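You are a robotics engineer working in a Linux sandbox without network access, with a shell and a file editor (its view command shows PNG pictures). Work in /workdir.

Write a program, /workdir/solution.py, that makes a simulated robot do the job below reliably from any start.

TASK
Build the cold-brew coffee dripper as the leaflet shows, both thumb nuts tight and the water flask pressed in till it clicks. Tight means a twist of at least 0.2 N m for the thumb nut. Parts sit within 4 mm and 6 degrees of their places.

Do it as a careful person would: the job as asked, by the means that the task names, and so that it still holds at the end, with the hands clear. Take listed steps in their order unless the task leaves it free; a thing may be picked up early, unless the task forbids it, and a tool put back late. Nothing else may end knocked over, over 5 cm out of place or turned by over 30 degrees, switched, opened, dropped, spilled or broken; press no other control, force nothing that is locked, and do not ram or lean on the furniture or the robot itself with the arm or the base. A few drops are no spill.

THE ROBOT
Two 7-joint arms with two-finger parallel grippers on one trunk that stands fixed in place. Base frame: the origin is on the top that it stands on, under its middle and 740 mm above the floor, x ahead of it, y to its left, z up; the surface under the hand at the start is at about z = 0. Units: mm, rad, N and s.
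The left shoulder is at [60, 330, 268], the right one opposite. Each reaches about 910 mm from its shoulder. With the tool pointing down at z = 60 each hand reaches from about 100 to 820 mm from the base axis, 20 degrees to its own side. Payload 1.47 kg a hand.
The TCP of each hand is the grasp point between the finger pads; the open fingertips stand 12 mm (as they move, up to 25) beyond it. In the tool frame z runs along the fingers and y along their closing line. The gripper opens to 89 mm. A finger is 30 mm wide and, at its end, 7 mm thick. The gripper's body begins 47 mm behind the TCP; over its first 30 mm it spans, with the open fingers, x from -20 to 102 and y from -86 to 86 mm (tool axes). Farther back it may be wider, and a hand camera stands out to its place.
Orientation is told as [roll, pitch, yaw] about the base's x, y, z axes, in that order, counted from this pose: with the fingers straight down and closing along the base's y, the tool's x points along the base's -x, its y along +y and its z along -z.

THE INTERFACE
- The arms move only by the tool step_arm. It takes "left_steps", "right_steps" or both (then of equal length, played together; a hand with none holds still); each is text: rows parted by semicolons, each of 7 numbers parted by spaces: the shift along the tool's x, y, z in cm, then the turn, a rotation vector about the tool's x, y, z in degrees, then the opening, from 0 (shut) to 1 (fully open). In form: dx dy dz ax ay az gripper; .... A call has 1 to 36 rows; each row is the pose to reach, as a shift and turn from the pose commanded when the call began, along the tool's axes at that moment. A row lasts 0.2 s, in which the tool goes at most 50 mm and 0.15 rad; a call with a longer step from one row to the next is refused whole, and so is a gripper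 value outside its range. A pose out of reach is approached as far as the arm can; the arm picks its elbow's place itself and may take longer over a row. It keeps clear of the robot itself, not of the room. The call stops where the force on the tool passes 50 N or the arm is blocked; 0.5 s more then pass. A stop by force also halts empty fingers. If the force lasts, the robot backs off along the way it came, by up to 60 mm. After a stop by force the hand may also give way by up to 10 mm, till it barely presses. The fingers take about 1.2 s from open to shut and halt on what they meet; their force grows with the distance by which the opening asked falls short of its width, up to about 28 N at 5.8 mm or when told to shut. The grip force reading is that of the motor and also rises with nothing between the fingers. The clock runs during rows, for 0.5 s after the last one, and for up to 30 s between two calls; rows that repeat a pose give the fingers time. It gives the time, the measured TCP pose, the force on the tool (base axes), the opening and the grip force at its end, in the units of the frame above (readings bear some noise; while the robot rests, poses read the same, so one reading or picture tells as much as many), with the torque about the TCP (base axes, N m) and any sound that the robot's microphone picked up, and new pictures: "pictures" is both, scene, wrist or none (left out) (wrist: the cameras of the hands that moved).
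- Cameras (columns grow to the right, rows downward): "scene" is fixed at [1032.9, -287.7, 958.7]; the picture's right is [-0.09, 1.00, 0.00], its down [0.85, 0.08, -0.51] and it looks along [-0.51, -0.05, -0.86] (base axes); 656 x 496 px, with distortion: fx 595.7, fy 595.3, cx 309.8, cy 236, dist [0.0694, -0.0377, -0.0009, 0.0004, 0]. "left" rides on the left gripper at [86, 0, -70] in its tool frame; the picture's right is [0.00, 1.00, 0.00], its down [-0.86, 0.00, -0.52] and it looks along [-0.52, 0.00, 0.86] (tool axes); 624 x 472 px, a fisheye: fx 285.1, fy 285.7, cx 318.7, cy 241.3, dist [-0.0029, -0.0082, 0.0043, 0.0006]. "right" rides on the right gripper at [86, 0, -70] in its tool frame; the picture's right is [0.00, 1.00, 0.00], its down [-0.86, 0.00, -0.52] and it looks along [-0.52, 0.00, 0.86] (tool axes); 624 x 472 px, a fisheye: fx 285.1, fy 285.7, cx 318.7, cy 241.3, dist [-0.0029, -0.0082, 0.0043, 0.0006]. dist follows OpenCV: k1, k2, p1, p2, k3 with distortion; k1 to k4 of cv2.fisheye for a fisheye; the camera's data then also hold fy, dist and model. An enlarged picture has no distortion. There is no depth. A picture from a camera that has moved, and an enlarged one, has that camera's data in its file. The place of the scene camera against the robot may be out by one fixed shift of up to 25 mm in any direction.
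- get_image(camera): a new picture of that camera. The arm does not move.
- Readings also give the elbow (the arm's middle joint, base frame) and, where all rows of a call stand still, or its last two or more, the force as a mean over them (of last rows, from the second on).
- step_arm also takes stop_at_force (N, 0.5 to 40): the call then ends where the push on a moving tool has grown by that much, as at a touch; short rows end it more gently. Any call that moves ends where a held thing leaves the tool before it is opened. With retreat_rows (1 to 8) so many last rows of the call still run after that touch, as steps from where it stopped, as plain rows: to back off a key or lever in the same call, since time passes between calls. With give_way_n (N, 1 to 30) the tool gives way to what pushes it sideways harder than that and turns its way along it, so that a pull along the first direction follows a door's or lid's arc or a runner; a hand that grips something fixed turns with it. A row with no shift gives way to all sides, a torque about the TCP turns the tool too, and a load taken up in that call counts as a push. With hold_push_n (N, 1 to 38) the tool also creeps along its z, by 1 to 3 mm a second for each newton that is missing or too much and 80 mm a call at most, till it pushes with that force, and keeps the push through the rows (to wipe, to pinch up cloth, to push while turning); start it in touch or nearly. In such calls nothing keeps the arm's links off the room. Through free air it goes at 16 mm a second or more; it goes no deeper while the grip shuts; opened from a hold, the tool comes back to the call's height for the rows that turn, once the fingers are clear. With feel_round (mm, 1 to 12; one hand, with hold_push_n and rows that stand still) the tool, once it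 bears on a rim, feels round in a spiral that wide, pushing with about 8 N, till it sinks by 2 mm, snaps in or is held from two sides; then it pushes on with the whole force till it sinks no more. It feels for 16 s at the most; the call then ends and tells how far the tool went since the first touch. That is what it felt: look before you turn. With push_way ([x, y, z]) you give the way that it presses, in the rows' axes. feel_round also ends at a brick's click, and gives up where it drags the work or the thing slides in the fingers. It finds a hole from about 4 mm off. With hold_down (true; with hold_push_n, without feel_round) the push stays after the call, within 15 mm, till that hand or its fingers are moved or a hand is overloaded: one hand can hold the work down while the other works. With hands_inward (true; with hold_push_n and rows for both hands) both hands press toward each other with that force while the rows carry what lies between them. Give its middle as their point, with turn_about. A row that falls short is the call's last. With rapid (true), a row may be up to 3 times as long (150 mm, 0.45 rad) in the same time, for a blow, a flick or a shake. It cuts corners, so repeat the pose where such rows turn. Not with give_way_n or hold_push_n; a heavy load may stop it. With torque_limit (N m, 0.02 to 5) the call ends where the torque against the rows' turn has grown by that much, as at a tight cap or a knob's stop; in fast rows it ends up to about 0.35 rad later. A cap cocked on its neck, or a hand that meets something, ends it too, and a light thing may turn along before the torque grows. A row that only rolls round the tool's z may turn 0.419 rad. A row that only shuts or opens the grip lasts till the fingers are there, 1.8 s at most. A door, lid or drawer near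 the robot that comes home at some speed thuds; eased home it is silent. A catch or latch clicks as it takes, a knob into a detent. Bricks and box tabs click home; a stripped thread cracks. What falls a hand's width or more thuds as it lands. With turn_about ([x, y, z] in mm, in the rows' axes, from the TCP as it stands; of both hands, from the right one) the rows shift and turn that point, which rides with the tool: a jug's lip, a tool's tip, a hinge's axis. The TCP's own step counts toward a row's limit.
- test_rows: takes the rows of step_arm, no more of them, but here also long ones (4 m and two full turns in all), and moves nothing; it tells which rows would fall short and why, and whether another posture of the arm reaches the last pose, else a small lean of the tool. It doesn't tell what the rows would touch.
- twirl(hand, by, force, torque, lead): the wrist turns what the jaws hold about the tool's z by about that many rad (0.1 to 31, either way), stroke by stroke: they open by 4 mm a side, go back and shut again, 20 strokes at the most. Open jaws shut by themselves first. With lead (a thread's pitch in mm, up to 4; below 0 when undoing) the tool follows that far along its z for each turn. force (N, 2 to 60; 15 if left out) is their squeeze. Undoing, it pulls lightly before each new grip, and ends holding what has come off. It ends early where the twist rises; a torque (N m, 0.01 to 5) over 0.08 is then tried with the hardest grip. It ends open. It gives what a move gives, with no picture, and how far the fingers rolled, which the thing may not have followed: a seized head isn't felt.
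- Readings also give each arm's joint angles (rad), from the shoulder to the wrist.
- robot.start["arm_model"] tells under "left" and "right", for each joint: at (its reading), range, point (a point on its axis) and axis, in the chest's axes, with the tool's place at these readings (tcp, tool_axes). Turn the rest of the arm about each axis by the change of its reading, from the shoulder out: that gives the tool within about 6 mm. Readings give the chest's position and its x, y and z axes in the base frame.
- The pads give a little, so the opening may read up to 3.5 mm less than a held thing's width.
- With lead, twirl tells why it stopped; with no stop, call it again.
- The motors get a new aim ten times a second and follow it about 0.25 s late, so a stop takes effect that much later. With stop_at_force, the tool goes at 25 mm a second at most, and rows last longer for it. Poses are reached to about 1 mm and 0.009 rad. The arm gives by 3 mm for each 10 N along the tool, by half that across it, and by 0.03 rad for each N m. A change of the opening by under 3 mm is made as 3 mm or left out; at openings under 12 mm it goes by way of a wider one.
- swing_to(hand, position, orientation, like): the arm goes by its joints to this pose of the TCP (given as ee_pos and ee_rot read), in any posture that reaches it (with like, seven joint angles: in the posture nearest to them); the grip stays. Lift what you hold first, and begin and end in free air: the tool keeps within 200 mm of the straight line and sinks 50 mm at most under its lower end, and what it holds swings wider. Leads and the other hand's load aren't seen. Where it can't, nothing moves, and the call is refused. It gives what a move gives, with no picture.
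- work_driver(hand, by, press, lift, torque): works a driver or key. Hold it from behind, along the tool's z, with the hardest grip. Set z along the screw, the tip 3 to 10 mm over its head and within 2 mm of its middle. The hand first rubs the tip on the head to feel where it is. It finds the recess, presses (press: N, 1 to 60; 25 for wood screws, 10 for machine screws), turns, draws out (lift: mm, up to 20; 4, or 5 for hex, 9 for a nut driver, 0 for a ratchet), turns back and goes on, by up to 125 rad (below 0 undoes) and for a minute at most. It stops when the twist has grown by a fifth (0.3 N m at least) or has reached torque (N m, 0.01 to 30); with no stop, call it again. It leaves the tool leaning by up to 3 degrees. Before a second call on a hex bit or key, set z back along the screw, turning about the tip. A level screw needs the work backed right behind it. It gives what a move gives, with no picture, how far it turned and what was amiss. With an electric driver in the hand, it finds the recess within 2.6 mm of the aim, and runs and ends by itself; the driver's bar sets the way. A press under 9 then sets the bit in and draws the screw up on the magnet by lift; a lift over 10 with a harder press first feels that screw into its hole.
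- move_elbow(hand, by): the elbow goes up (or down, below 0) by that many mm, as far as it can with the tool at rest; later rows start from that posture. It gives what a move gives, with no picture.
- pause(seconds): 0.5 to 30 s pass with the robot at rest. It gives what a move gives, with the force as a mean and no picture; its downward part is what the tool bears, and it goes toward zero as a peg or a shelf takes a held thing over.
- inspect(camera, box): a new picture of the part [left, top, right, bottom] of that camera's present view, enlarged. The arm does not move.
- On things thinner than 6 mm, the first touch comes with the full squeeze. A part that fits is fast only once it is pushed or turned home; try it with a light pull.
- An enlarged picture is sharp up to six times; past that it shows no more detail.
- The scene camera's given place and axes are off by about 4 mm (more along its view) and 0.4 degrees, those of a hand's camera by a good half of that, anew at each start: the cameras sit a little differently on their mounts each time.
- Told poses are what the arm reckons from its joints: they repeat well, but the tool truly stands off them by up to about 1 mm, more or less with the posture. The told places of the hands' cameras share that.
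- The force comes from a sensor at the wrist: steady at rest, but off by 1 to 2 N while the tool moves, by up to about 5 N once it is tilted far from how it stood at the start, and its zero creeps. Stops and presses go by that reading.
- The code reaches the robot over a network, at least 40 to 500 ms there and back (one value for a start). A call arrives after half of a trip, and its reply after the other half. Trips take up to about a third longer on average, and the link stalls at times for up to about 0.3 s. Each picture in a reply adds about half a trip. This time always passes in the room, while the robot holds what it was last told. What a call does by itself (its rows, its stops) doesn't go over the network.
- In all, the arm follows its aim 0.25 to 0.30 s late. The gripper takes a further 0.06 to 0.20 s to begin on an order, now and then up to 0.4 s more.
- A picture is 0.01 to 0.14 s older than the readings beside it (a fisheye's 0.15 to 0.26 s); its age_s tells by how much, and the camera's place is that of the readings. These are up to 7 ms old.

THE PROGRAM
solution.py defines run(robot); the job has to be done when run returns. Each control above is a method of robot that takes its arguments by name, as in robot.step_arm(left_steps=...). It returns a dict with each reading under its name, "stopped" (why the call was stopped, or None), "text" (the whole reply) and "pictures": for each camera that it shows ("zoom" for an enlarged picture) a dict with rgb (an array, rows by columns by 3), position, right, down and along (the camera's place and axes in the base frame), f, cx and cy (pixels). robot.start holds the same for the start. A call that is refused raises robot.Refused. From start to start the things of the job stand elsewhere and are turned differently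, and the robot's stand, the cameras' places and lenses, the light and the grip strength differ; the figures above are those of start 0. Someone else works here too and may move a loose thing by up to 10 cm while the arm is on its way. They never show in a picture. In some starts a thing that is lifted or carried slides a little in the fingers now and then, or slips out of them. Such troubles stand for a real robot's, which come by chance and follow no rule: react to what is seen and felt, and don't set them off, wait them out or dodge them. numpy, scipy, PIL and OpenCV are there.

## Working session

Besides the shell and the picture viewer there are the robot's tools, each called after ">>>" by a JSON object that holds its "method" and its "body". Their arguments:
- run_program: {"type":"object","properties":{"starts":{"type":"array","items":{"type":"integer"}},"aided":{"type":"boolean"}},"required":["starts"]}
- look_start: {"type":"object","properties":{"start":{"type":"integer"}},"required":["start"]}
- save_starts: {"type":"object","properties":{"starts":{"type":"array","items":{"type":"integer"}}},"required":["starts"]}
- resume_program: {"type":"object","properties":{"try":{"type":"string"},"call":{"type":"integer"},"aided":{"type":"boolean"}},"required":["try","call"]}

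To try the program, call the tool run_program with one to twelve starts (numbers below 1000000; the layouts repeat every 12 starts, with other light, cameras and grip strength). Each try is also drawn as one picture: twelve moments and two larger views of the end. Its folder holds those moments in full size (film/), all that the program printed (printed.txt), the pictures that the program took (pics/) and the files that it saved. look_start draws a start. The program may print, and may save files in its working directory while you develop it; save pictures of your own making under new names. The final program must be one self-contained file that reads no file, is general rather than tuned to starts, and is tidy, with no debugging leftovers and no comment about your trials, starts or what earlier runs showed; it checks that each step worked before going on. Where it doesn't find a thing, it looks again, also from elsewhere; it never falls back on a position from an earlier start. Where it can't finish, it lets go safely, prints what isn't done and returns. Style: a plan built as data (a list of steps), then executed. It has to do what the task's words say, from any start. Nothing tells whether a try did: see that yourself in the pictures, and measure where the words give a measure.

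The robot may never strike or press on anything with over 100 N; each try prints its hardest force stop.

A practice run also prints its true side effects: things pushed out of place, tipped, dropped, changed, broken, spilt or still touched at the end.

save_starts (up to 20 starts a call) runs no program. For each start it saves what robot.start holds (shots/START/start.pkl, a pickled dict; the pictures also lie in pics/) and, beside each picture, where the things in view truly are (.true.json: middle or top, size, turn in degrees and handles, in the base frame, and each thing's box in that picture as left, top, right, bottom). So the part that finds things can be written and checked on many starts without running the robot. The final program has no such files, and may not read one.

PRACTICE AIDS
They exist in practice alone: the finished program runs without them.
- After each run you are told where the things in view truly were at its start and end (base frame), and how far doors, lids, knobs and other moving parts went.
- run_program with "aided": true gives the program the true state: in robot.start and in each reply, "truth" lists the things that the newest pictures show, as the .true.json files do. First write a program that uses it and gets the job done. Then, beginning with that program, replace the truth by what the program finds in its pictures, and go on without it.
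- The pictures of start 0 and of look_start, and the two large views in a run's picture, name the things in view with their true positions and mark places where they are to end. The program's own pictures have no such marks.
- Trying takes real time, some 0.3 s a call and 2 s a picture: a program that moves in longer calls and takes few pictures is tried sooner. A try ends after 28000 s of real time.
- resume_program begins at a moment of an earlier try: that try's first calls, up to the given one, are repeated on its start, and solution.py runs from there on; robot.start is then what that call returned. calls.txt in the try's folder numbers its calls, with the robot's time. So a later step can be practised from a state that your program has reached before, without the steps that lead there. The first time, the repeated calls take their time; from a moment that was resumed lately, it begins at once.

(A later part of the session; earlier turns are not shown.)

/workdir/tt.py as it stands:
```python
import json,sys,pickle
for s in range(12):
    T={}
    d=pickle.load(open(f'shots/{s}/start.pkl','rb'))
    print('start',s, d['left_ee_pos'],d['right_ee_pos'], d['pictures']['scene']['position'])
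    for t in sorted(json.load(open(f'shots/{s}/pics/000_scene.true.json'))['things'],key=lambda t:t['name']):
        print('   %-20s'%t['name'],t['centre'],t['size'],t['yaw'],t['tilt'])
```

```bash
cd /workdir; mkdir -p dev; cat > dev/base.py <<'E'
import numpy as np, cv2, pickle
from scipy.spatial.transform import Rotation as Rot
from PIL import Image
R0=np.diag([-1.,1,-1])
def rpy2R(r): return Rot.from_euler('xyz',r).as_matrix()@R0
def R2rpy(R): return Rot.from_matrix(R@R0).as_euler('xyz')
def Rz(d): return Rot.from_euler('z',d,degrees=True).as_matrix()
def Ry(d): return Rot.from_euler('y',d,degrees=True).as_matrix()
def Rx(d): return Rot.from_euler('x',d,degrees=True).as_matrix()
class X:
    def __init__(s,robot):
        s.r=robot; s.last=robot.start
        s.p={h:np.array(robot.start[h+'_ee_pos']) for h in('left','right')}
        s.R={h:rpy2R(robot.start[h+'_ee_rot']) for h in('left','right')}
        s.g={'left':1,'right':1}
        s.n=0
    def go(s,h,p,R=None,g=None,step=40,**kw):
        p=np.array(p,float); R=s.R[h] if R is None else R
        if g is not None: s.g[h]=g
        d=s.R[h].T@(p-s.p[h]); rv=Rot.from_matrix(s.R[h].T@R).as_rotvec()
        n=int(max(1,np.ceil(np.linalg.norm(d)/step),np.ceil(np.linalg.norm(rv)/.13)))
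        rows=';'.join(' '.join('%.3f'%v for v in [*(d*i/n/10),*(np.degrees(rv)*i/n),s.g[h]]) for i in range(1,n+1))
        o=s.r.step_arm(**{h+'_steps':rows},**kw); s.last=o
        s.p[h]=p;s.R[h]=R
        e=np.array(o[h+'_ee_pos'])-p
        print(h,'go',p.round(1),'err',e.round(1),o['stopped'],o[h+'_contact_force'],o[h+'_finger_gap'])
        if o['stopped'] or np.linalg.norm(e)>3:
            print(o['text'])
            s.p[h]=np.array(o[h+'_ee_pos']); s.R[h]=rpy2R(o[h+'_ee_rot'])
        return o
    def save(s,name,pic):
        Image.fromarray(pic['rgb']).save(name+'.png')
        pickle.dump(pic,open(name+'.pkl','wb'))
    def shot(s,cam,name):
        o=s.r.get_image(camera=cam); s.save(name,o['pictures'][cam]); return o['pictures'][cam]
    def zoom(s,cam,box,name):
        o=s.r.inspect(camera=cam,box=[int(b) for b in box]); s.save(name,o['pictures']['zoom']); print(name,o['text']); return o['pictures']['zoom']
E
cat dev/base.py > solution.py; cat >> solution.py <<'E'
def run(robot):
    x=X(robot)
    # camera looks at the leaflet
    R=Rz(-135)@Ry(-35)@R0
    x.go('right',[440,-520,330])
    x.go('right',[480,-560,290],R)
    x.shot('right','leaf')
    for i in range(3):
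        for j in range(3):
            x.zoom('right',[130+i*125,70+j*90,130+i*125+140,70+j*90+105],f'z{i}{j}')
E
```

```text
(no output)
```

>>> {"method": "run_program", "body": {"starts": [0]}}

```text
start 0: the program ran to its end; ended at 9 s after 12 calls; force stops 0; side effects: none; picture: runs/003_start0/film.png
truly, at the start (base frame, mm): stepped post middle [438.0, -184.0, 27.0], turned 51.0 degrees; stepped post middle [484.0, -138.0, 27.0], turned 51.0 degrees; small carafe middle [196.0, -309.0, 44.0], turned 161.0 degrees; wide shelf middle [509.0, -396.0, 24.0], turned -135.0 degrees; grounds glass middle [225.0, -95.0, 46.0], turned 175.0 degrees; drip sieve middle [378.0, 0.0, 31.0], turned -56.0 degrees; narrow shelf middle [587.0, -474.0, 24.0], turned -135.0 degrees; drip valve middle [170.0, -218.0, 34.0], turned -98.0 degrees; flask lid middle [77.0, -112.0, 26.0], turned 15.0 degrees; thumb nut middle [709.0, -375.0, 19.0], turned -100.0 degrees; thumb nut middle [697.0, -249.0, 8.0], turned 62.0 degrees; water flask middle [200.0, 70.0, 40.0], turned -165.0 degrees; dripper leaflet middle [377.0, -683.0, 133.0], turned 137.0 degrees; dripper plinth middle [354.0, -269.0, 30.0], turned 135.0 degrees; dripper parts board middle [396.0, -226.0, 20.0], turned 135.0 degrees
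truly, at the end (base frame, mm): stepped post middle [438.0, -184.0, 27.0], turned 51.0 degrees; stepped post middle [484.0, -138.0, 27.0], turned 51.0 degrees; small carafe middle [196.0, -309.0, 44.0], turned 161.0 degrees; wide shelf middle [509.0, -396.0, 24.0], turned -135.0 degrees; grounds glass middle [225.0, -95.0, 46.0], turned 175.0 degrees; drip sieve middle [378.0, 0.0, 31.0], turned -56.0 degrees; narrow shelf middle [587.0, -474.0, 24.0], turned -135.0 degrees; drip valve middle [170.0, -218.0, 34.0], turned -98.0 degrees; flask lid middle [77.0, -112.0, 26.0], turned 15.0 degrees; thumb nut middle [709.0, -375.0, 19.0], turned -100.0 degrees; thumb nut middle [697.0, -249.0, 8.0], turned 62.0 degrees; water flask middle [200.0, 70.0, 40.0], turned -165.0 degrees; dripper leaflet middle [377.0, -683.0, 133.0], turned 137.0 degrees; dripper plinth middle [354.0, -269.0, 30.0], turned 135.0 degrees; dripper parts board middle [396.0, -226.0, 20.0], turned 135.0 degrees
right go [ 440. -520.  330.] err [-0.6  0.1 -0.4] None [0.2, 0.1, -0.2] 88.8
right go [ 480. -560.  290.] err [-16.7  17.   16.3] None [-0.1, 0.0, 0.0] 88.8
time: 5.0
left_ee_pos: [462.0, -18.2, 364.7]
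left_ee_rot: [0.002, 0.002, 0.0]
left_contact_force: [0.2, 0.0, -0.1]
left_torque: [0.0, 0.02, 0.0]
left_finger_gap: 88.8
left_gripper_force: 0.1
left_joint angles: [0.511, 0.213, 0.241, 1.393, -0.051, 1.545, -2.395]
left_elbow: [151.2, 264.6, 544.2]
right_ee_pos: [463.3, -543.0, 306.3]
right_ee_rot: [-0.211, -0.372, -1.332]
right_contact_force: [-0.1, 0.0, 0.0]
right_torque: [-0.01, 0.0, 0.0]
right_finger_gap: 88.8
right_gripper_force: 0.0
right_joint angles: [-2.878, -1.979, 0.393, 1.859, 1.497, 2.396, 3.06]
right_elbow: [343.2, -273.9, 195.8]
right hand out of reach, approached as far as the arm can: row 12 (row 12: joint 2, 7 at its end (1 is at the shoulder); short by 2.0 mm and 0.087 rad)
right joints allow a turn about the tool's z of: [0.0, -6.109]
chest position: [0.0, -0.0, 268.0]
chest axes: [[1.0, 0.0, 0.0], [0.0, 1.0, 0.0], [0.0, 0.0, 1.0]]
z00 2.91 times; it has an f, cx and cy of its own
z01 3.43 times; it has an f, cx and cy of its own
z02 3.28 times; it has an f, cx and cy of its own
z10 3.80 times; it has an f, cx and cy of its own
z11 4.24 times; it has an f, cx and cy of its own
z12 4.12 times; it has an f, cx and cy of its own
z20 2.73 times; it has an f, cx and cy of its own
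z21 3.27 times; it has an f, cx and cy of its own
z22 3.11 times; it has an f, cx and cy of its own
```

```bash
cd /workdir; ls -R runs/003_start0; cat runs/003_start0/calls.txt
```

```text
runs/003_start0:
calls.txt
film
film.png
leaf.pkl
leaf.png
pics
printed.txt
solution.py
z00.pkl
z00.png
z01.pkl
z01.png
z02.pkl
z02.png
z10.pkl
z10.png
z11.pkl
z11.png
z12.pkl
z12.png
z20.pkl
z20.png
z21.pkl
z21.png
z22.pkl
z22.png

runs/003_start0/film:
00_0s.png
01_0s.png
02_0s.png
03_5s.png
04_5s.png
05_5s.png
06_5s.png
07_5s.png
08_5s.png
09_9s.png
10_9s.png
11_9s.png

runs/003_start0/pics:
000_left.json
000_left.png
000_right.json
000_right.png
000_scene.json
000_scene.png
003_right.json
003_right.png
005_zoom.json
005_zoom.png
006_zoom.json
006_zoom.png
007_zoom.json
007_zoom.png
008_zoom.json
008_zoom.png
009_zoom.json
009_zoom.png
010_zoom.json
010_zoom.png
011_zoom.json
011_zoom.png
012_zoom.json
012_zoom.png
013_zoom.json
013_zoom.png
1 1.1 s step_arm
2 5.0 s step_arm
3 5.1 s get_image
4 5.4 s inspect
5 5.9 s inspect
6 6.3 s inspect
7 6.7 s inspect
8 7.2 s inspect
9 7.6 s inspect
10 8.0 s inspect
11 8.5 s inspect
12 8.9 s inspect
```

View /workdir/runs/003_start0/film.png

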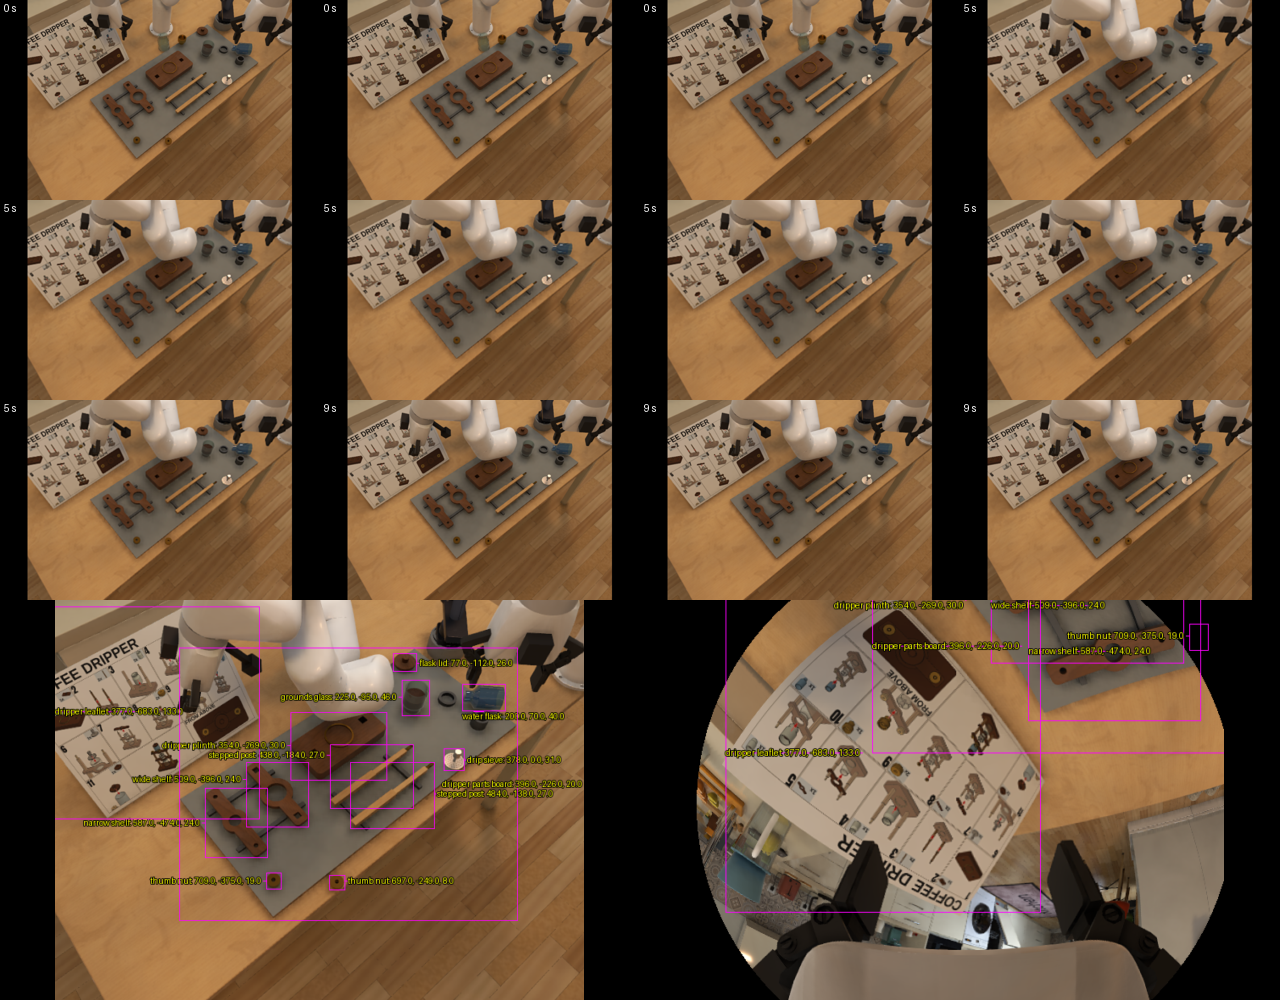

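```bash
cd /workdir; cat > dev/leaf.py <<'E'
import pickle,numpy as np,cv2,glob
pics=[pickle.load(open(f,'rb')) for f in sorted(glob.glob('runs/003_start0/z??.pkl'))]
print({k:(v if k!='rgb' else v.shape) for k,v in pics[0].items()})
a=np.radians(137); u=np.array([np.cos(a),np.sin(a),0]); n=np.array([np.sin(a),-np.cos(a),0])
c=np.array([377,-683,0.]); 
bot=c+n*96; top=c+np.array([0,0,265])+n*(-30)
v=(bot-top); L=np.linalg.norm(v); v/=L
s=4
U,V=np.meshgrid(np.arange(-220,220,1/s),np.arange(0,L+10,1/s))
P=top+U[...,None]*u+V[...,None]*v
out=np.zeros(U.shape+(3,)); W=np.zeros(U.shape)
for p in pics:
    d=P-p['position']; z=d@p['along']; x=d@p['right']/z*p['f']+p['cx']; y=d@p['down']/z*p['f']+p['cy']
    h,w=p['rgb'].shape[:2]
    wt=np.clip(np.minimum(np.minimum(x,w-1-x),np.minimum(y,h-1-y)),0,20)*(z>0)
    out+=cv2.remap(p['rgb'],x.astype('f4'),y.astype('f4'),cv2.INTER_CUBIC)*wt[...,None]; W+=wt
out/=np.maximum(W,1e-6)[...,None]
cv2.imwrite('pics/leaf.png',np.clip(out*1.5,0,255).astype('u1')[...,::-1])
E
python3 dev/leaf.py
```

```text
{'position': array([ 454.1, -438.6,  339.8]), 'right': array([ 0.968 ,  0.1569, -0.196 ]), 'down': array([ 0.2508, -0.5705,  0.7821]), 'along': array([ 0.0109, -0.8062, -0.5916]), 'f': 828.3, 'cx': 769.6, 'cy': 759.4, 'age_s': 0.238, 'rgb': (624, 624, 3)}
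```

View /workdir/pics/leaf.png

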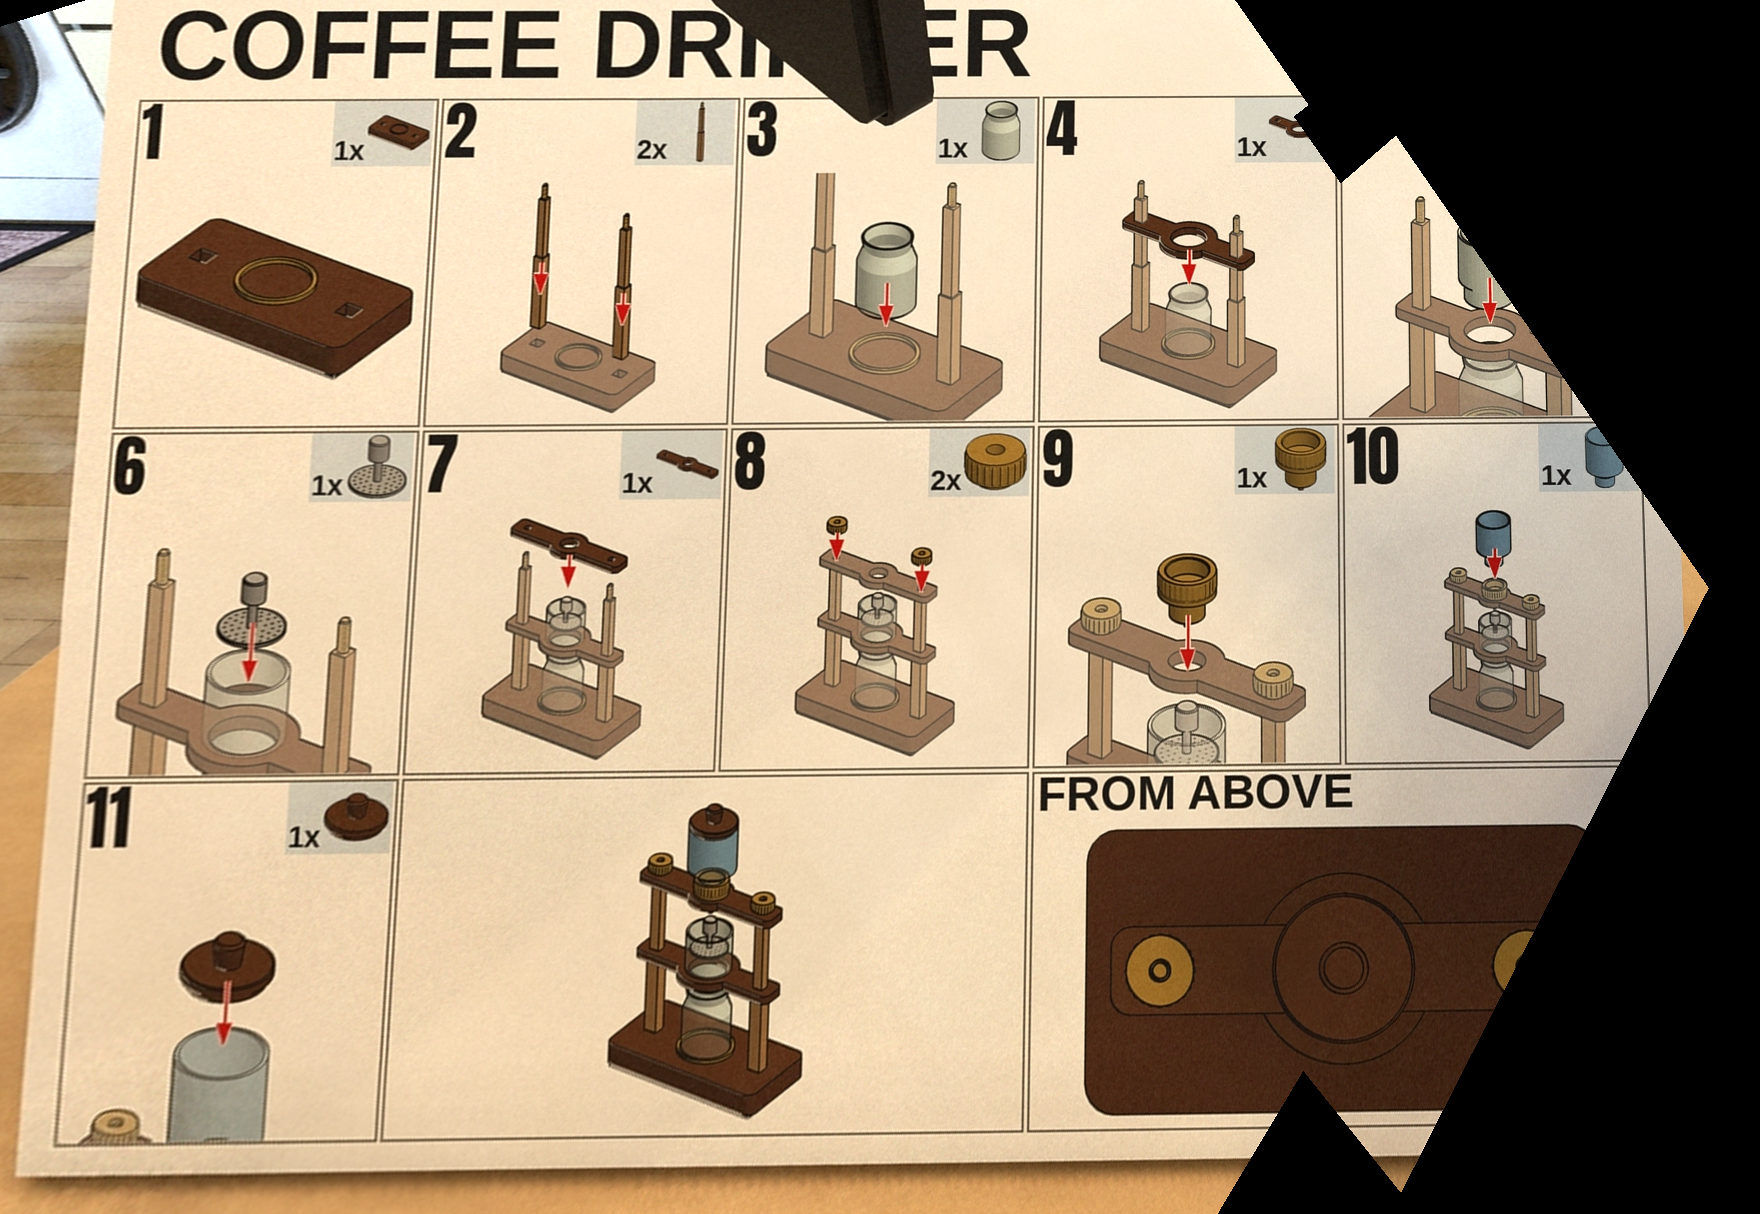

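>>> {"method": "save_starts", "body": {"starts": [12,13,14,15,16,17,18,19,20,21,22,23]}}

```text
shots/12: start.pkl, pics/000_scene.true.json, pics/000_right.true.json, pics/000_left.true.json
shots/13: start.pkl, pics/000_scene.true.json, pics/000_right.true.json, pics/000_left.true.json
shots/14: start.pkl, pics/000_scene.true.json, pics/000_right.true.json, pics/000_left.true.json
shots/15: start.pkl, pics/000_scene.true.json, pics/000_right.true.json, pics/000_left.true.json
shots/16: start.pkl, pics/000_scene.true.json, pics/000_right.true.json, pics/000_left.true.json
shots/17: start.pkl, pics/000_scene.true.json, pics/000_right.true.json, pics/000_left.true.json
shots/18: start.pkl, pics/000_scene.true.json, pics/000_right.true.json, pics/000_left.true.json
shots/19: start.pkl, pics/000_scene.true.json, pics/000_right.true.json, pics/000_left.true.json
shots/20: start.pkl, pics/000_scene.true.json, pics/000_right.true.json, pics/000_left.true.json
shots/21: start.pkl, pics/000_scene.true.json, pics/000_right.true.json, pics/000_left.true.json
shots/22: start.pkl, pics/000_scene.true.json, pics/000_right.true.json, pics/000_left.true.json
shots/23: start.pkl, pics/000_scene.true.json, pics/000_right.true.json, pics/000_left.true.json
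```

```bash
cd /workdir
python3 - <<'E'
import json,pickle,numpy as np
for s in range(12):
    a=json.load(open(f'shots/{s}/pics/000_scene.true.json'))['things']
E
sleep 1; ls shots
```

```text
0
1
10
11
12
13
14
15
16
17
18
19
2
20
21
22
23
3
4
5
6
7
8
9
```

```bash
cd /workdir; python3 - <<'E'
import json,pickle,numpy as np
from scipy.spatial.transform import Rotation as Rot
for s in range(12):
    a={(t['name'],tuple(t['centre']),t['yaw'],t['tilt']) for t in json.load(open(f'shots/{s}/pics/000_scene.true.json'))['things']}
    b={(t['name'],tuple(t['centre']),t['yaw'],t['tilt']) for t in json.load(open(f'shots/{s+12}/pics/000_scene.true.json'))['things']}
    d=pickle.load(open(f'shots/{s}/start.pkl','rb'));e=pickle.load(open(f'shots/{s+12}/start.pkl','rb'))
    print(s,a^b, d['right_ee_pos'],e['right_ee_pos'],d['pictures']['scene']['position'],e['pictures']['scene']['position'],e['pictures']['right']['f'],e['pictures']['left']['f'],e['pictures']['right']['rgb'].shape,e['chest position'])
d=pickle.load(open('shots/0/start.pkl','rb'))
for h in ('left','right'):
    m=d['arm_model'][h]
    P=np.array(m['point']);A=np.array(m['axis']);q=np.array(m['at']);tcp=np.array(m['tcp']);R=np.array(m['tool_axes']).T
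    for i in range(7):
        r=Rot.from_rotvec(-q[i]*A[i]/np.linalg.norm(A[i])).as_matrix()
        tcp=P[i]+r@(tcp-P[i]);R=r@R
        for j in range(i+1,7):
            P[j]=P[i]+r@(P[j]-P[i]);A[j]=r@A[j]
    print(h);print(P.round(1));print(A.round(3));print(tcp.round(1));print(R.round(3))
for s in range(24):
    d=pickle.load(open(f'shots/{s}/start.pkl','rb'))
    o=[]
    for h in ('left','right'):
        R=Rot.from_euler('xyz',d[h+'_ee_rot']).as_matrix()@np.diag([-1,1,-1]);p=d['pictures'][h]
        o+=[(R.T@(p['position']-np.array(d[h+'_ee_pos']))).round(1),(R.T@p['along']).round(3),(R.T@p['right']).round(3)]
    print(*o)
E
```

```text
0 set() [404.9, -496.9, 285.1] [350.8, -396.0, 359.5] [1032.9 -287.7  958.7] [392.5 631.9 664.7] 285.1 285.1 (472, 624, 3) [-0.1, 0.0, 268.0]
1 {('thumb nut', (450.0, -20.0, 8.0), 45.0, 0), ('thumb nut', (450.0, -21.0, 8.0), 45.0, 0)} [346.9, -539.1, 354.1] [389.5, -509.6, 317.6] [1160.2 -420.4  878.4] [1134.3 -155.5  930.2] 285.1 285.1 (472, 624, 3) [-0.0, -0.1, 268.1]
2 set() [440.2, -495.8, 264.8] [427.4, -476.8, 293.6] [1072.7 -215.2  901.5] [1214.3 -421.9  707. ] 285.1 285.1 (472, 624, 3) [-0.0, -0.0, 267.8]
3 set() [341.9, -519.6, 370.0] [367.8, -524.1, 353.5] [1517.6 -488.6  944.3] [1093.8 -638.5  787.2] 285.1 285.1 (472, 624, 3) [-0.1, -0.1, 268.1]
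4 {('drip sieve', (368.0, 2.0, 31.0), -92.0, 0), ('drip sieve', (368.0, 2.0, 31.0), -93.0, 0)} [330.2, -493.2, 370.3] [420.1, -484.0, 272.1] [1121.7 -517.6  899.6] [1064.1 -813.5  750.6] 285.1 285.1 (472, 624, 3) [0.0, 0.2, 268.0]
5 {('grounds glass', (284.0, -90.0, 46.0), 23.0, 0), ('grounds glass', (284.0, -91.0, 46.0), 23.0, 0), ('dripper leaflet', (355.0, -697.0, 133.0), 121.0, 0), ('dripper leaflet', (354.0, -698.0, 133.0), 121.0, 0)} [403.9, -497.5, 272.4] [369.7, -505.3, 305.0] [548.6 433.2 987.7] [1025.  -798.8  793.3] 285.1 285.1 (472, 624, 3) [0.0, -0.0, 267.8]
6 {('flask lid', (71.0, -160.0, 22.0), -40.0, 20), ('flask lid', (71.0, -160.0, 22.0), -39.0, 20)} [347.4, -538.5, 348.4] [347.1, -425.9, 370.7] [1213.9 -363.7  840.1] [1020.6 -537.6  968.1] 285.1 285.1 (472, 624, 3) [0.1, 0.1, 268.0]
7 {('dripper leaflet', (392.0, -665.0, 133.0), 136.0, 0), ('dripper leaflet', (392.0, -665.0, 133.0), 137.0, 0)} [389.7, -496.6, 284.3] [373.2, -497.0, 369.9] [1053.8 -246.9  986.3] [1391.9 -173.2 1164.1] 285.1 285.1 (472, 624, 3) [-0.1, 0.2, 268.0]
8 set() [317.3, -456.8, 370.1] [415.3, -452.8, 330.1] [1266.2 -278.7  683.9] [1198.1 -331.9  768.3] 285.1 285.1 (472, 624, 3) [0.1, 0.0, 268.0]
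9 {('dripper leaflet', (348.0, -666.0, 133.0), 140.0, 0)} [665.1, -330.2, 215.8] [549.4, -330.6, 307.1] [1164.7 -380.2 1263.8] [1346.4 -186.9 1134.4] 285.1 285.1 (472, 624, 3) [-0.1, -0.0, 268.1]
10 set() [382.3, -514.6, 305.4] [415.6, -487.5, 325.1] [1427.  -330.9 1066.1] [1281.8 -690.4 1088.5] 285.1 285.1 (472, 624, 3) [0.0, 0.1, 267.9]
11 set() [413.6, -458.3, 303.3] [271.5, -416.9, 266.4] [1684.7 -305.7 1262.1] [1397.9   12.  1517.2] 285.1 285.1 (472, 624, 3) [-0.2, -0.0, 268.0]
left
[[ 60.  330.    0. ]
 [ 60.  330.    0. ]
 [ 59.9 330.  293. ]
 [112.5 330.  293. ]
 [ 34.9 330.  635.5]
 [ 34.9 330.  635.5]
 [-41.1 330.  732.6]]
[[ 0.  0. -1.]
 [-0.  1.  0.]
 [ 0.  0. -1.]
 [-0.  1.  0.]
 [-0.  0. -1.]
 [ 0.  1.  0.]
 [ 0.  0. -1.]]
[-41.1 329.9 882.4]
[[-1. -0. -0.]
 [ 0. -1. -0.]
 [-0. -0.  1.]]
right
[[  60.  -330.     0. ]
 [  60.  -330.     0. ]
 [  60.  -330.   293. ]
 [ 112.5 -330.   293.1]
 [  35.  -330.   635.6]
 [  35.  -330.   635.6]
 [ -41.  -330.1  732.6]]
[[ 0.  0.  1.]
 [ 0.  1.  0.]
 [-0. -0.  1.]
 [-0.  1.  0.]
 [ 0. -0.  1.]
 [-0.  1.  0.]
 [-0. -0.  1.]]
[ -40.9 -330.2  882.4]
[[-1.  0. -0.]
 [-0. -1. -0.]
 [-0. -0.  1.]]
[ 84.4  -0.1 -70.6] [-0.518 -0.001  0.856] [-0.001  1.     0.001] [ 84.3  -0.9 -70.8] [-0.516 -0.     0.856] [-0.  1.  0.]
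[ 86.5  -1.  -70.9] [-0.516 -0.001  0.856] [-0.001  1.    -0.   ] [ 87.3  -0.8 -70.9] [-0.516 -0.001  0.857] [0.    1.    0.001]
[ 85.1   0.3 -70.7] [-0.517  0.     0.856] [0.001 1.    0.   ] [ 84.4  -0.2 -71. ] [-0.517  0.     0.856] [0.001 1.    0.001]
[ 85.    0.9 -70.6] [-0.518 -0.001  0.855] [0.    1.    0.002] [ 84.4   0.6 -70.9] [-0.518 -0.001  0.855] [0.    1.    0.001]
[ 85.5  -1.3 -70.8] [-0.516  0.001  0.856] [ 0.002  1.    -0.   ] [ 86.1  -1.3 -71.1] [-0.516  0.001  0.856] [ 0.001  1.    -0.001]
[ 86.5   0.6 -70.5] [-0.518 -0.     0.855] [0. 1. 0.] [ 86.4   1.  -70.8] [-0.518  0.     0.855] [0.001 1.    0.   ]
[ 86.4   0.2 -70.6] [-0.516 -0.001  0.856] [-0.001  1.     0.   ] [ 86.4   0.4 -70.7] [-0.517 -0.001  0.856] [-0.001  1.     0.   ]
[ 86.2  -0.4 -70.8] [-0.516 -0.     0.857] [-0.001  1.    -0.   ] [ 86.7  -0.8 -70.6] [-0.516  0.001  0.856] [ 0.     1.    -0.001]
[ 85.3  -0.4 -70.4] [-0.518 -0.002  0.856] [-0.002  1.     0.002] [ 85.4  -1.1 -71. ] [-0.518 -0.002  0.856] [-0.001  1.     0.001]
[ 85.9  -1.1 -71.1] [-0.516  0.     0.857] [0.002 1.    0.001] [ 86.4  -0.9 -70.9] [-0.518 -0.     0.856] [-0.  1. -0.]
[ 84.6   0.1 -70.6] [-0.516 -0.     0.857] [0.001 1.    0.001] [ 84.6  -0.3 -71. ] [-0.516 -0.     0.857] [0. 1. 0.]
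[ 86.   -0.7 -70.6] [-0.516 -0.002  0.857] [-0.001  1.     0.002] [ 86.2  -0.4 -70.9] [-0.515 -0.001  0.857] [-0.001  1.     0.   ]
[ 85.5  -1.  -70.5] [-0.518 -0.001  0.856] [-0.001  1.     0.   ] [ 85.9  -1.4 -71. ] [-0.517 -0.002  0.856] [-0.002  1.     0.001]
[ 85.5   1.1 -70.7] [-0.517 -0.001  0.856] [-0.002  1.     0.   ] [ 85.1   0.9 -70.8] [-0.516  0.     0.857] [-0.001  1.    -0.   ]
[ 85.2   1.3 -70.6] [-0.517  0.     0.856] [-0.001  1.    -0.001] [ 84.3   0.7 -71. ] [-0.517 -0.001  0.856] [0.001 1.    0.002]
[ 85.7  -0.9 -70.7] [-0.517 -0.001  0.856] [0.    1.    0.001] [ 85.8  -1.4 -70.8] [-0.518 -0.001  0.856] [-0.     1.     0.001]
[ 85.8   0.6 -70.8] [-0.516 -0.001  0.856] [0.001 1.    0.001] [ 85.3   0.9 -70.6] [-0.517 -0.001  0.856] [-0.     1.     0.001]
[ 84.9   0.7 -70.5] [-0.518 -0.001  0.856] [-0.002  1.    -0.   ] [ 84.6   0.2 -70.7] [-0.517 -0.     0.856] [-0.002  1.    -0.001]
[ 86.6  -0.7 -70.7] [-0.518 -0.001  0.855] [-0.     1.     0.001] [ 87.3  -0.5 -70.8] [-0.518 -0.     0.855] [-0.  1. -0.]
[ 84.7  -0.1 -70.8] [-0.517 -0.     0.856] [0.001 1.    0.001] [ 84.4  -0.7 -70.8] [-0.517  0.     0.856] [0.001 1.    0.001]
[ 86.6   0.4 -70.8] [-0.517 -0.001  0.856] [-0.     1.     0.001] [ 86.5   0.9 -70.6] [-0.518 -0.001  0.856] [-0.     1.     0.001]
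[ 86.7   0.2 -70.9] [-0.518  0.002  0.856] [ 0.     1.    -0.002] [ 87.2   1.  -70.4] [-0.518  0.     0.855] [ 0.  1. -0.]
[ 85.5   1.1 -70.8] [-0.517 -0.     0.856] [0.002 1.    0.001] [ 85.2   1.1 -70.7] [-0.517  0.001  0.856] [0.002 1.    0.   ]
[ 86.2   0.9 -70.4] [-0.518  0.     0.856] [-0.     1.    -0.001] [ 85.6   1.3 -71.1] [-0.517  0.001  0.856] [ 0.     1.    -0.002]
```

```bash
cd /workdir; cat > dev/kin.py <<'E'
SHOULDER={'left':np.array([60.,330,268]),'right':np.array([60.,-330,268])}
SIGN={'left':np.array([-1,1,-1,1,-1,1,-1.]),'right':np.ones(7)}
QLO=np.array([-3.054,-2.024,-3.054,-.052,-3.054,-1.658,-3.054]); QHI=np.array([3.054,2.059,3.054,3.159,3.054,3.106,3.054])
def rot(axis,a):
    a=np.asarray(a,float); c,s=np.cos(a),np.sin(a); M=np.zeros(a.shape+(3,3)); i,j=(axis+1)%3,(axis+2)%3
    M[...,axis,axis]=1; M[...,i,i]=M[...,j,j]=c; M[...,j,i]=s; M[...,i,j]=-s
    return M
def fk(h,q):
    q=np.asarray(q)*SIGN[h]
    R3=rot(2,q[...,0])@rot(1,q[...,1])@rot(2,q[...,2])
    E=SHOULDER[h]+R3@np.array([52.5,0,293]); R4=R3@rot(1,q[...,3])
    W=E+R4@np.array([-77.5,0,342.5]); R6=R4@rot(2,q[...,4])@rot(1,q[...,5])
    return W+R6@np.array([-76,0,246.9]), R6@rot(2,q[...,6]+np.pi), E, W
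def wrap(a): return (a+np.pi)%(2*np.pi)-np.pi
def ik(h,p,R,q7=np.linspace(-3.03,3.03,152)):
    R6=R@rot(2,-q7-np.pi); v=p-R6@np.array([-76,0,246.9])-SHOULDER[h]; d=np.linalg.norm(v,axis=1); u=v/d[:,None]
    a,b=np.hypot(52.5,293),np.hypot(77.5,342.5)
    with np.errstate(invalid='ignore'):
        q4=np.arccos((d*d-a*a-b*b)/(2*a*b))+np.arctan2(52.5,293)+np.arctan2(77.5,342.5)
        w=(rot(1,-q4)@np.array([52.5,0,293])+np.array([-77.5,0,342.5]))/d[:,None]
        u6=np.einsum('nji,nj->ni',R6,u)
        out=[]
        for s in (1,-1):
            q6=wrap(s*np.arccos(w[:,2]/np.hypot(u6[:,0],u6[:,2]))-np.arctan2(u6[:,0],u6[:,2]))
            u5=np.einsum('nij,nj->ni',rot(1,q6),u6)
            q5=wrap(np.arctan2(0,w[:,0])-np.arctan2(u5[:,1],u5[:,0]))
            R3=R6@rot(1,-q6)@rot(2,-q5)@rot(1,-q4)
            for t in (1,-1):
                out.append(np.stack([np.arctan2(t*R3[:,1,2],t*R3[:,0,2]),t*np.arccos(R3[:,2,2]),np.arctan2(t*R3[:,2,1],-t*R3[:,2,0]),q4,q5,q6,q7],1))
    Q=np.concatenate(out)*SIGN[h]
    return Q[np.all((Q>QLO+.05)&(Q<QHI-.05),1)]
def best_q(h,p,R):
    Q=ik(h,np.array(p,float),R)
    if not len(Q): return None
    E=fk(h,Q)[2]
    c=-E[:,2]/100+.3*np.abs(Q[:,2])+.15*np.abs(Q[:,4])+np.sum(np.maximum(0,.4-np.minimum(Q-QLO,QHI-Q))**2,1)*10
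    return Q[np.argmin(c)]
CAMP=np.array([86,0,-70.7]); CAMR=np.array([[0,1,0],[-.856,0,-.517],[-.517,0,.856]]).T
def look_pose(target,dist,el,az,off=18,roll=0):
    """camera at azimuth az / elevation el from the target; target sits off degrees above the picture's middle"""
    R=Rz(az+180)@Ry(-(90-el))@Rz(roll)@Ry(31.1-off)@R0
    e,a=np.radians([el,az]); c=np.array(target)+dist*np.array([np.cos(e)*np.cos(a),np.cos(e)*np.sin(a),np.sin(e)])
    return c-R@CAMP,R
def proj(pic,P):
    d=np.asarray(P,float)-pic['position']; x,y,z=d@pic['right'],d@pic['down'],d@pic['along']
    if pic.get('model')=='fisheye':
        r=np.hypot(x,y)+1e-9; t=np.arctan2(r,z); k=pic['dist']; s=t*(1+k[0]*t**2+k[1]*t**4+k[2]*t**6+k[3]*t**8)/r
    elif pic.get('model')=='radial':
        r2=(x*x+y*y)/z/z; k=pic['dist']; s=(1+k[0]*r2+k[1]*r2*r2)/z
    else: s=1/z
    return np.stack([pic['f']*x*s+pic['cx'],pic.get('fy',pic['f'])*y*s+pic['cy']],-1)
def swing(x,h,p,R):
    q=best_q(h,p,R)
    if q is None: print('no ik',p); return False
    try: o=x.r.swing_to(hand=h,position=[float(v) for v in p],orientation=[float(v) for v in R2rpy(R)],like=[float(v) for v in q])
    except x.r.Refused as e: print('refused',p,e); return False
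    x.last=o; x.p[h]=np.array(p,float); x.R[h]=R
    print('swing',h,np.round(p),q.round(2),np.round(o[h+'_joint angles'],2),o['stopped'],(o[h+'_ee_pos']-np.array(p)).round(1),o['time'])
    return True
E
cat dev/base.py dev/kin.py > dev/lib0.py; cd dev; python3 - <<'E'
from lib0 import *
d=pickle.load(open('../shots/0/start.pkl','rb'))
for h in ('left','right'):
    q=np.array(d[h+'_joint angles']); p,R,E,W=fk(h,q); print(p,R2rpy(R),E,d[h+'_ee_pos'])
    Q=ik(h,p,R); print(len(Q), np.abs(fk(h,Q)[0]-p).max(), np.abs(fk(h,Q)[1]-R).max(), Q[np.abs(Q-q).sum(1).argmin()].round(2), best_q(h,p,R).round(2))
p,R=look_pose([0,0,0],200,90,0); print(p,R2rpy(R),R@CAMR)
p,R=look_pose([0,0,0],200,45,0); print(p,R2rpy(R),R@CAMR)
p,R=look_pose([0,0,0],200,45,0,roll=180); print(p,R2rpy(R),R@CAMR)
E
```

```text
[462.05037749 -18.43602585 364.65663086] [ 0.00131777  0.00067959 -0.00154966] [151.3629737  264.40982577 543.60113585] [462.0, -18.3, 364.9]
102 4.547473508864641e-13 7.058156142880634e-16 [ 0.47  0.22  0.29  1.39 -0.06  1.55 -2.39] [ 0.71  0.21  0.01  1.39 -0.    1.54 -2.43]
[ 404.78690605 -496.58616537  284.80352723] [-0.00094199 -0.00019812  0.00150091] [  51.92106883 -257.23021899  556.52129877] [404.9, -496.9, 285.1]
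177 5.684341886080801e-13 1.433721847840519e-15 [-1.08 -0.38  0.54  2.2   0.2   1.28  2.51] [-0.53 -0.32  0.07  2.2   0.02  1.26  2.67]
[-6.77376858e+01  8.29547400e-15  1.11647887e+02] [0.         0.22863813 3.14159265] [[-1.22464680e-16 -9.50902154e-01 -3.09532056e-01]
 [-1.00000000e+00  1.16451928e-16  3.79067442e-17]
 [ 0.00000000e+00  3.09532056e-01 -9.50902154e-01]]
[3.10492008e+01 1.35166907e-14 1.26844755e+02] [ 0.         -0.55676003  3.14159265] [[-1.22464680e-16 -4.53517146e-01 -8.91261577e-01]
 [-1.00000000e+00  5.55398321e-17  1.09148064e-16]
 [ 0.00000000e+00  8.91261577e-01 -4.53517146e-01]]
[ 1.26844755e+02 -6.51035516e-15  3.10492008e+01] [-1.63870787e-16  1.01403630e+00 -3.48181944e-16] [[ 2.09060286e-16  8.91261577e-01 -4.53517146e-01]
 [ 1.00000000e+00 -2.25599992e-16  1.76330879e-17]
 [-8.65956056e-17 -4.53517146e-01 -8.91261577e-01]]
```

```bash
cd /workdir; cat dev/lib0.py > solution.py; cat >> solution.py <<'E'
def view(x,h,name,t,size,el,az,dist=230,roll=0):
    p,R=look_pose(t,dist,el,az,roll=roll)
    if not swing(x,h,p,R): return
    x.r.pause(seconds=.5)
    pic=x.shot(h,name+'_f'); c=proj(pic,t); r=size/2/dist*285
    x.zoom(h,[c[0]-r,c[1]-r,c[0]+r,c[1]+r],name)
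def run(robot):
    x=X(robot)
    print(robot.start['truth'])
    view(x,'right','plinth',[354,-269,45],240,90,45,330)
    view(x,'right','wide',[509,-396,29],220,90,135,300)
    view(x,'right','narrow',[587,-474,29],220,90,135,300)
    view(x,'right','posts',[461,-161,30],280,90,45,330)
    view(x,'right','nut1',[709,-375,19],70,60,160,200)
    view(x,'right','carafe',[196,-309,44],110,45,0,260)
    view(x,'right','valve',[170,-218,34],80,45,-10,260)
    view(x,'right','glass',[225,-95,46],100,40,-30,240)
    swing(x,'right',[450,-450,330],Rz(90)@R0)
    view(x,'left','sieve',[378,0,31],80,35,80,220)
    view(x,'left','flask',[200,70,40],120,80,0,260)
    view(x,'left','rings',[220,20,20],220,60,20,280)
    view(x,'left','lid',[77,-112,26],90,45,25,260)
    swing(x,'left',[400,100,300],Rz(-20)@R0)
    x.shot('scene','scene')
E
```

```text
(no output)
```

>>> {"method": "run_program", "body": {"starts": [0], "aided": true}}

```text
start 0: the program ran to its end; ended at 66 s after 51 calls; force stops 0; side effects: none; picture: runs/005_start0/film.png
truly, at the start (base frame, mm): stepped post middle [438.0, -184.0, 27.0], turned 51.0 degrees; stepped post middle [484.0, -138.0, 27.0], turned 51.0 degrees; small carafe middle [196.0, -309.0, 44.0], turned 161.0 degrees; wide shelf middle [509.0, -396.0, 24.0], turned -135.0 degrees; grounds glass middle [225.0, -95.0, 46.0], turned 175.0 degrees; drip sieve middle [378.0, 0.0, 31.0], turned -56.0 degrees; narrow shelf middle [587.0, -474.0, 24.0], turned -135.0 degrees; drip valve middle [170.0, -218.0, 34.0], turned -98.0 degrees; flask lid middle [77.0, -112.0, 26.0], turned 15.0 degrees; thumb nut middle [709.0, -375.0, 19.0], turned -100.0 degrees; thumb nut middle [697.0, -249.0, 8.0], turned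 62.0 degrees; water flask middle [200.0, 70.0, 40.0], turned -165.0 degrees; dripper leaflet middle [377.0, -683.0, 133.0], turned 137.0 degrees; dripper plinth middle [354.0, -269.0, 30.0], turned 135.0 degrees; dripper parts board middle [396.0, -226.0, 20.0], turned 135.0 degrees
truly, at the end (base frame, mm): stepped post middle [438.0, -184.0, 27.0], turned 51.0 degrees; stepped post middle [484.0, -138.0, 27.0], turned 51.0 degrees; small carafe middle [196.0, -309.0, 44.0], turned 161.0 degrees; wide shelf middle [509.0, -396.0, 24.0], turned -135.0 degrees; grounds glass middle [225.0, -95.0, 46.0], turned 175.0 degrees; drip sieve middle [378.0, 0.0, 31.0], turned -56.0 degrees; narrow shelf middle [587.0, -474.0, 24.0], turned -135.0 degrees; drip valve middle [170.0, -218.0, 34.0], turned -98.0 degrees; flask lid middle [77.0, -112.0, 26.0], turned 15.0 degrees; thumb nut middle [709.0, -375.0, 19.0], turned -100.0 degrees; thumb nut middle [697.0, -249.0, 8.0], turned 62.0 degrees; water flask middle [200.0, 70.0, 40.0], turned -165.0 degrees; dripper leaflet middle [377.0, -683.0, 133.0], turned 137.0 degrees; dripper plinth middle [354.0, -269.0, 30.0], turned 135.0 degrees; dripper parts board middle [396.0, -226.0, 20.0], turned 135.0 degrees

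plinth 2.38 times; it has an f, cx and cy of its own
swing right [ 557. -444.  241.] [-0.23  0.29 -0.05  1.61  0.13  1.44 -2.67] [-0.27  0.29 -0.01  1.61  0.11  1.44 -2.66] None [ 0.2 -0.   0.1] 12.2
wide 2.34 times; it has an f, cx and cy of its own
swing right [ 635. -522.  241.] [-0.38  0.73  0.03  0.94  0.08  1.68 -2.71] [-0.35  0.72 -0.02  0.94  0.11  1.68 -2.72] None [-0.4 -0.  -0.3] 15.7
narrow 2.34 times; it has an f, cx and cy of its own
swing right [ 413. -209.  272.] [ 0.25 -0.51  0.01  2.45  0.14  1.01 -0.58] [ 0.25 -0.52  0.02  2.45  0.14  1.   -0.58] None [-0.5 -0.2  0.4] 20.9
posts 1.91 times; it has an f, cx and cy of its own
swing right [ 712. -376.  150.] [-0.12  0.5   0.09  1.68 -0.2   0.68 -2.71] [-0.15  0.51  0.11  1.68 -0.22  0.69 -2.7 ] None [ 0.1 -0.   0.1] 26.0
nut1 5.45 times; it has an f, cx and cy of its own
swing right [ 269. -309.  213.] [ 0.08 -0.39 -0.02  2.46  0.03  1.63  0.06] [ 0.06 -0.39  0.    2.46  0.03  1.62  0.06] None [ 0.1  0.1 -0.1] 31.9
carafe 4.47 times; it has an f, cx and cy of its own
swing right [ 242. -231.  203.] [ 0.19 -0.45  0.04  2.55  0.23  1.57  0.34] [ 0.18 -0.45  0.05  2.55  0.23  1.57  0.34] None [0.1 0.4 0.3] 35.0
valve 6.26 times; it has an f, cx and cy of its own
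swing right [ 288. -131.  195.] [ 0.48 -0.22 -0.12  2.42  0.47  1.4   0.7 ] [ 0.46 -0.22 -0.1   2.42  0.47  1.4   0.7 ] None [-0.2 -0.1  0.2] 38.2
glass 4.55 times; it has an f, cx and cy of its own
swing right [ 450 -450  330] [-0.34 -0.24  0.04  2.    0.01  1.38  1.26] [-0.33 -0.24  0.02  2.    0.01  1.38  1.27] None [-0.1 -0.2  0.4] 42.1
swing left [390.  68. 162.] [ 0.44 -0.12 -0.06  2.5   1.    0.88  1.06] [ 0.32 -0.11  0.05  2.49  1.01  0.89  1.06] None [ 0.5  0.2 -0.1] 46.8
sieve 5.23 times; it has an f, cx and cy of its own
swing left [163.  70. 221.] [ 1.25 -0.69 -0.02  2.66 -0.07  1.16  1.26] [ 1.2  -0.7   0.02  2.66 -0.04  1.16  1.23] None [-0.1  0.5  0.1] 50.7
flask 4.06 times; it has an f, cx and cy of its own
swing left [255.  33. 220.] [ 0.88 -0.29 -0.05  2.36  0.28  1.2   1.06] [ 0.85 -0.29 -0.02  2.36  0.29  1.2   1.06] None [ 0.7  0.2 -0. ] 54.1
rings 2.13 times; it has an f, cx and cy of its own
swing left [144. -81. 195.] [ 1.23 -0.12 -0.11  2.34  0.64  1.04  1.18] [ 1.16 -0.12 -0.05  2.33  0.65  1.04  1.18] None [0.8 0.2 0.3] 58.1
lid 5.60 times; it has an f, cx and cy of its own
swing left [400 100 300] [ 1.28 -0.29 -0.6   2.07 -0.17  1.31 -2.75] [ 1.25 -0.29 -0.57  2.08 -0.16  1.31 -2.75] None [0.1 0.  0.5] 66.1
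```

```bash
cd /workdir; head -c 1500 runs/005_start0/printed.txt; cat > dev/mont.py <<'E'
import sys
from PIL import Image, ImageDraw
def mont(files,out,cols=3,size=None,gain=1.0):
    ims=[Image.open(f).convert('RGB') for f in files]
    if size: ims=[i.resize((size,int(size*i.height/i.width)),Image.LANCZOS) for i in ims]
    w=max(i.width for i in ims);h=max(i.height for i in ims)
    W=Image.new('RGB',(w*min(cols,len(ims)),h*((len(ims)+cols-1)//cols)))
    for k,i in enumerate(ims):
        if gain!=1: i=i.point(lambda v:min(255,int(v*gain)))
        ImageDraw.Draw(i).text((3,3),files[k].split('/')[-1][:-4],fill=(255,255,0)); W.paste(i,((k%cols)*w,(k//cols)*h))
    W.save(out)
if __name__=='__main__': mont(sys.argv[4:],'/workdir/pics/m.png',int(sys.argv[1]),int(sys.argv[2]),float(sys.argv[3]))
E
cd runs/005_start0; python3 ../../dev/mont.py 3 0 1.3 nut1.png carafe.png valve.png glass.png sieve.png flask.png; cp ../../pics/m.png ../../pics/m1.png;  python3 ../../dev/mont.py 3 0 1.3 plinth.png wide.png narrow.png posts.png rings.png lid.png
```

```text
[{'name': 'stepped post', 'centre': [438.0, -184.0, 27.0], 'size': [16.0, 16.0, 246.0], 'yaw': 51.0, 'tilt': 90, 'foot_top_z': [19.0, 35.0]}, {'name': 'stepped post', 'centre': [484.0, -138.0, 27.0], 'size': [16.0, 16.0, 246.0], 'yaw': 51.0, 'tilt': 90, 'foot_top_z': [19.0, 35.0]}, {'name': 'small carafe', 'centre': [196.0, -309.0, 44.0], 'size': [58.0, 58.0, 79.0], 'yaw': 161.0, 'tilt': 13, 'foot_top_z': [-3.0, 91.0]}, {'name': 'wide shelf', 'centre': [509.0, -396.0, 24.0], 'size': [190.0, 74.0, 10.0], 'yaw': -135.0, 'tilt': 0, 'foot_top_z': [19.0, 29.0]}, {'name': 'grounds glass', 'centre': [225.0, -95.0, 46.0], 'size': [55.0, 55.0, 70.0], 'yaw': 175.0, 'tilt': 0, 'foot_top_z': [11.0, 81.0]}, {'name': 'drip sieve', 'centre':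 [378.0, 0.0, 31.0], 'size': [46.0, 46.0, 40.0], 'yaw': -56.0, 'tilt': 0, 'foot_top_z': [11.0, 51.0]}, {'name': 'narrow shelf', 'centre': [587.0, -474.0, 24.0], 'size': [190.0, 54.0, 10.0], 'yaw': -135.0, 'tilt': 0, 'foot_top_z': [19.0, 29.0]}, {'name': 'drip valve', 'centre': [170.0, -218.0, 34.0], 'size': [42.0, 42.0, 46.0], 'yaw': -98.0, 'tilt': 0, 'foot_top_z': [11.0, 57.0]}, {'name': 'flask lid', 'centre': [77.0, -112.0, 26.0], 'size': [58.0, 58.0, 30.0], 'yaw': 15.0, 'tilt': 0, 'foot_top_z': [11.0, 41.0]}, {'name': 'thumb nut', 'centre': [709.0, -375.0, 19.0], 'size': [27.0, 27.0, 16.0], 'yaw': -100.0, 'tilt': 0, 'foot_top_z': [11.0, 27.0]}, {'name': 'thumb nut', 'centre': [697.0, -249.0, 8.0], 'size': [27.0, 27.0, 16.0], 'yaw': 62.0, 'tilt': 0, 'f
```

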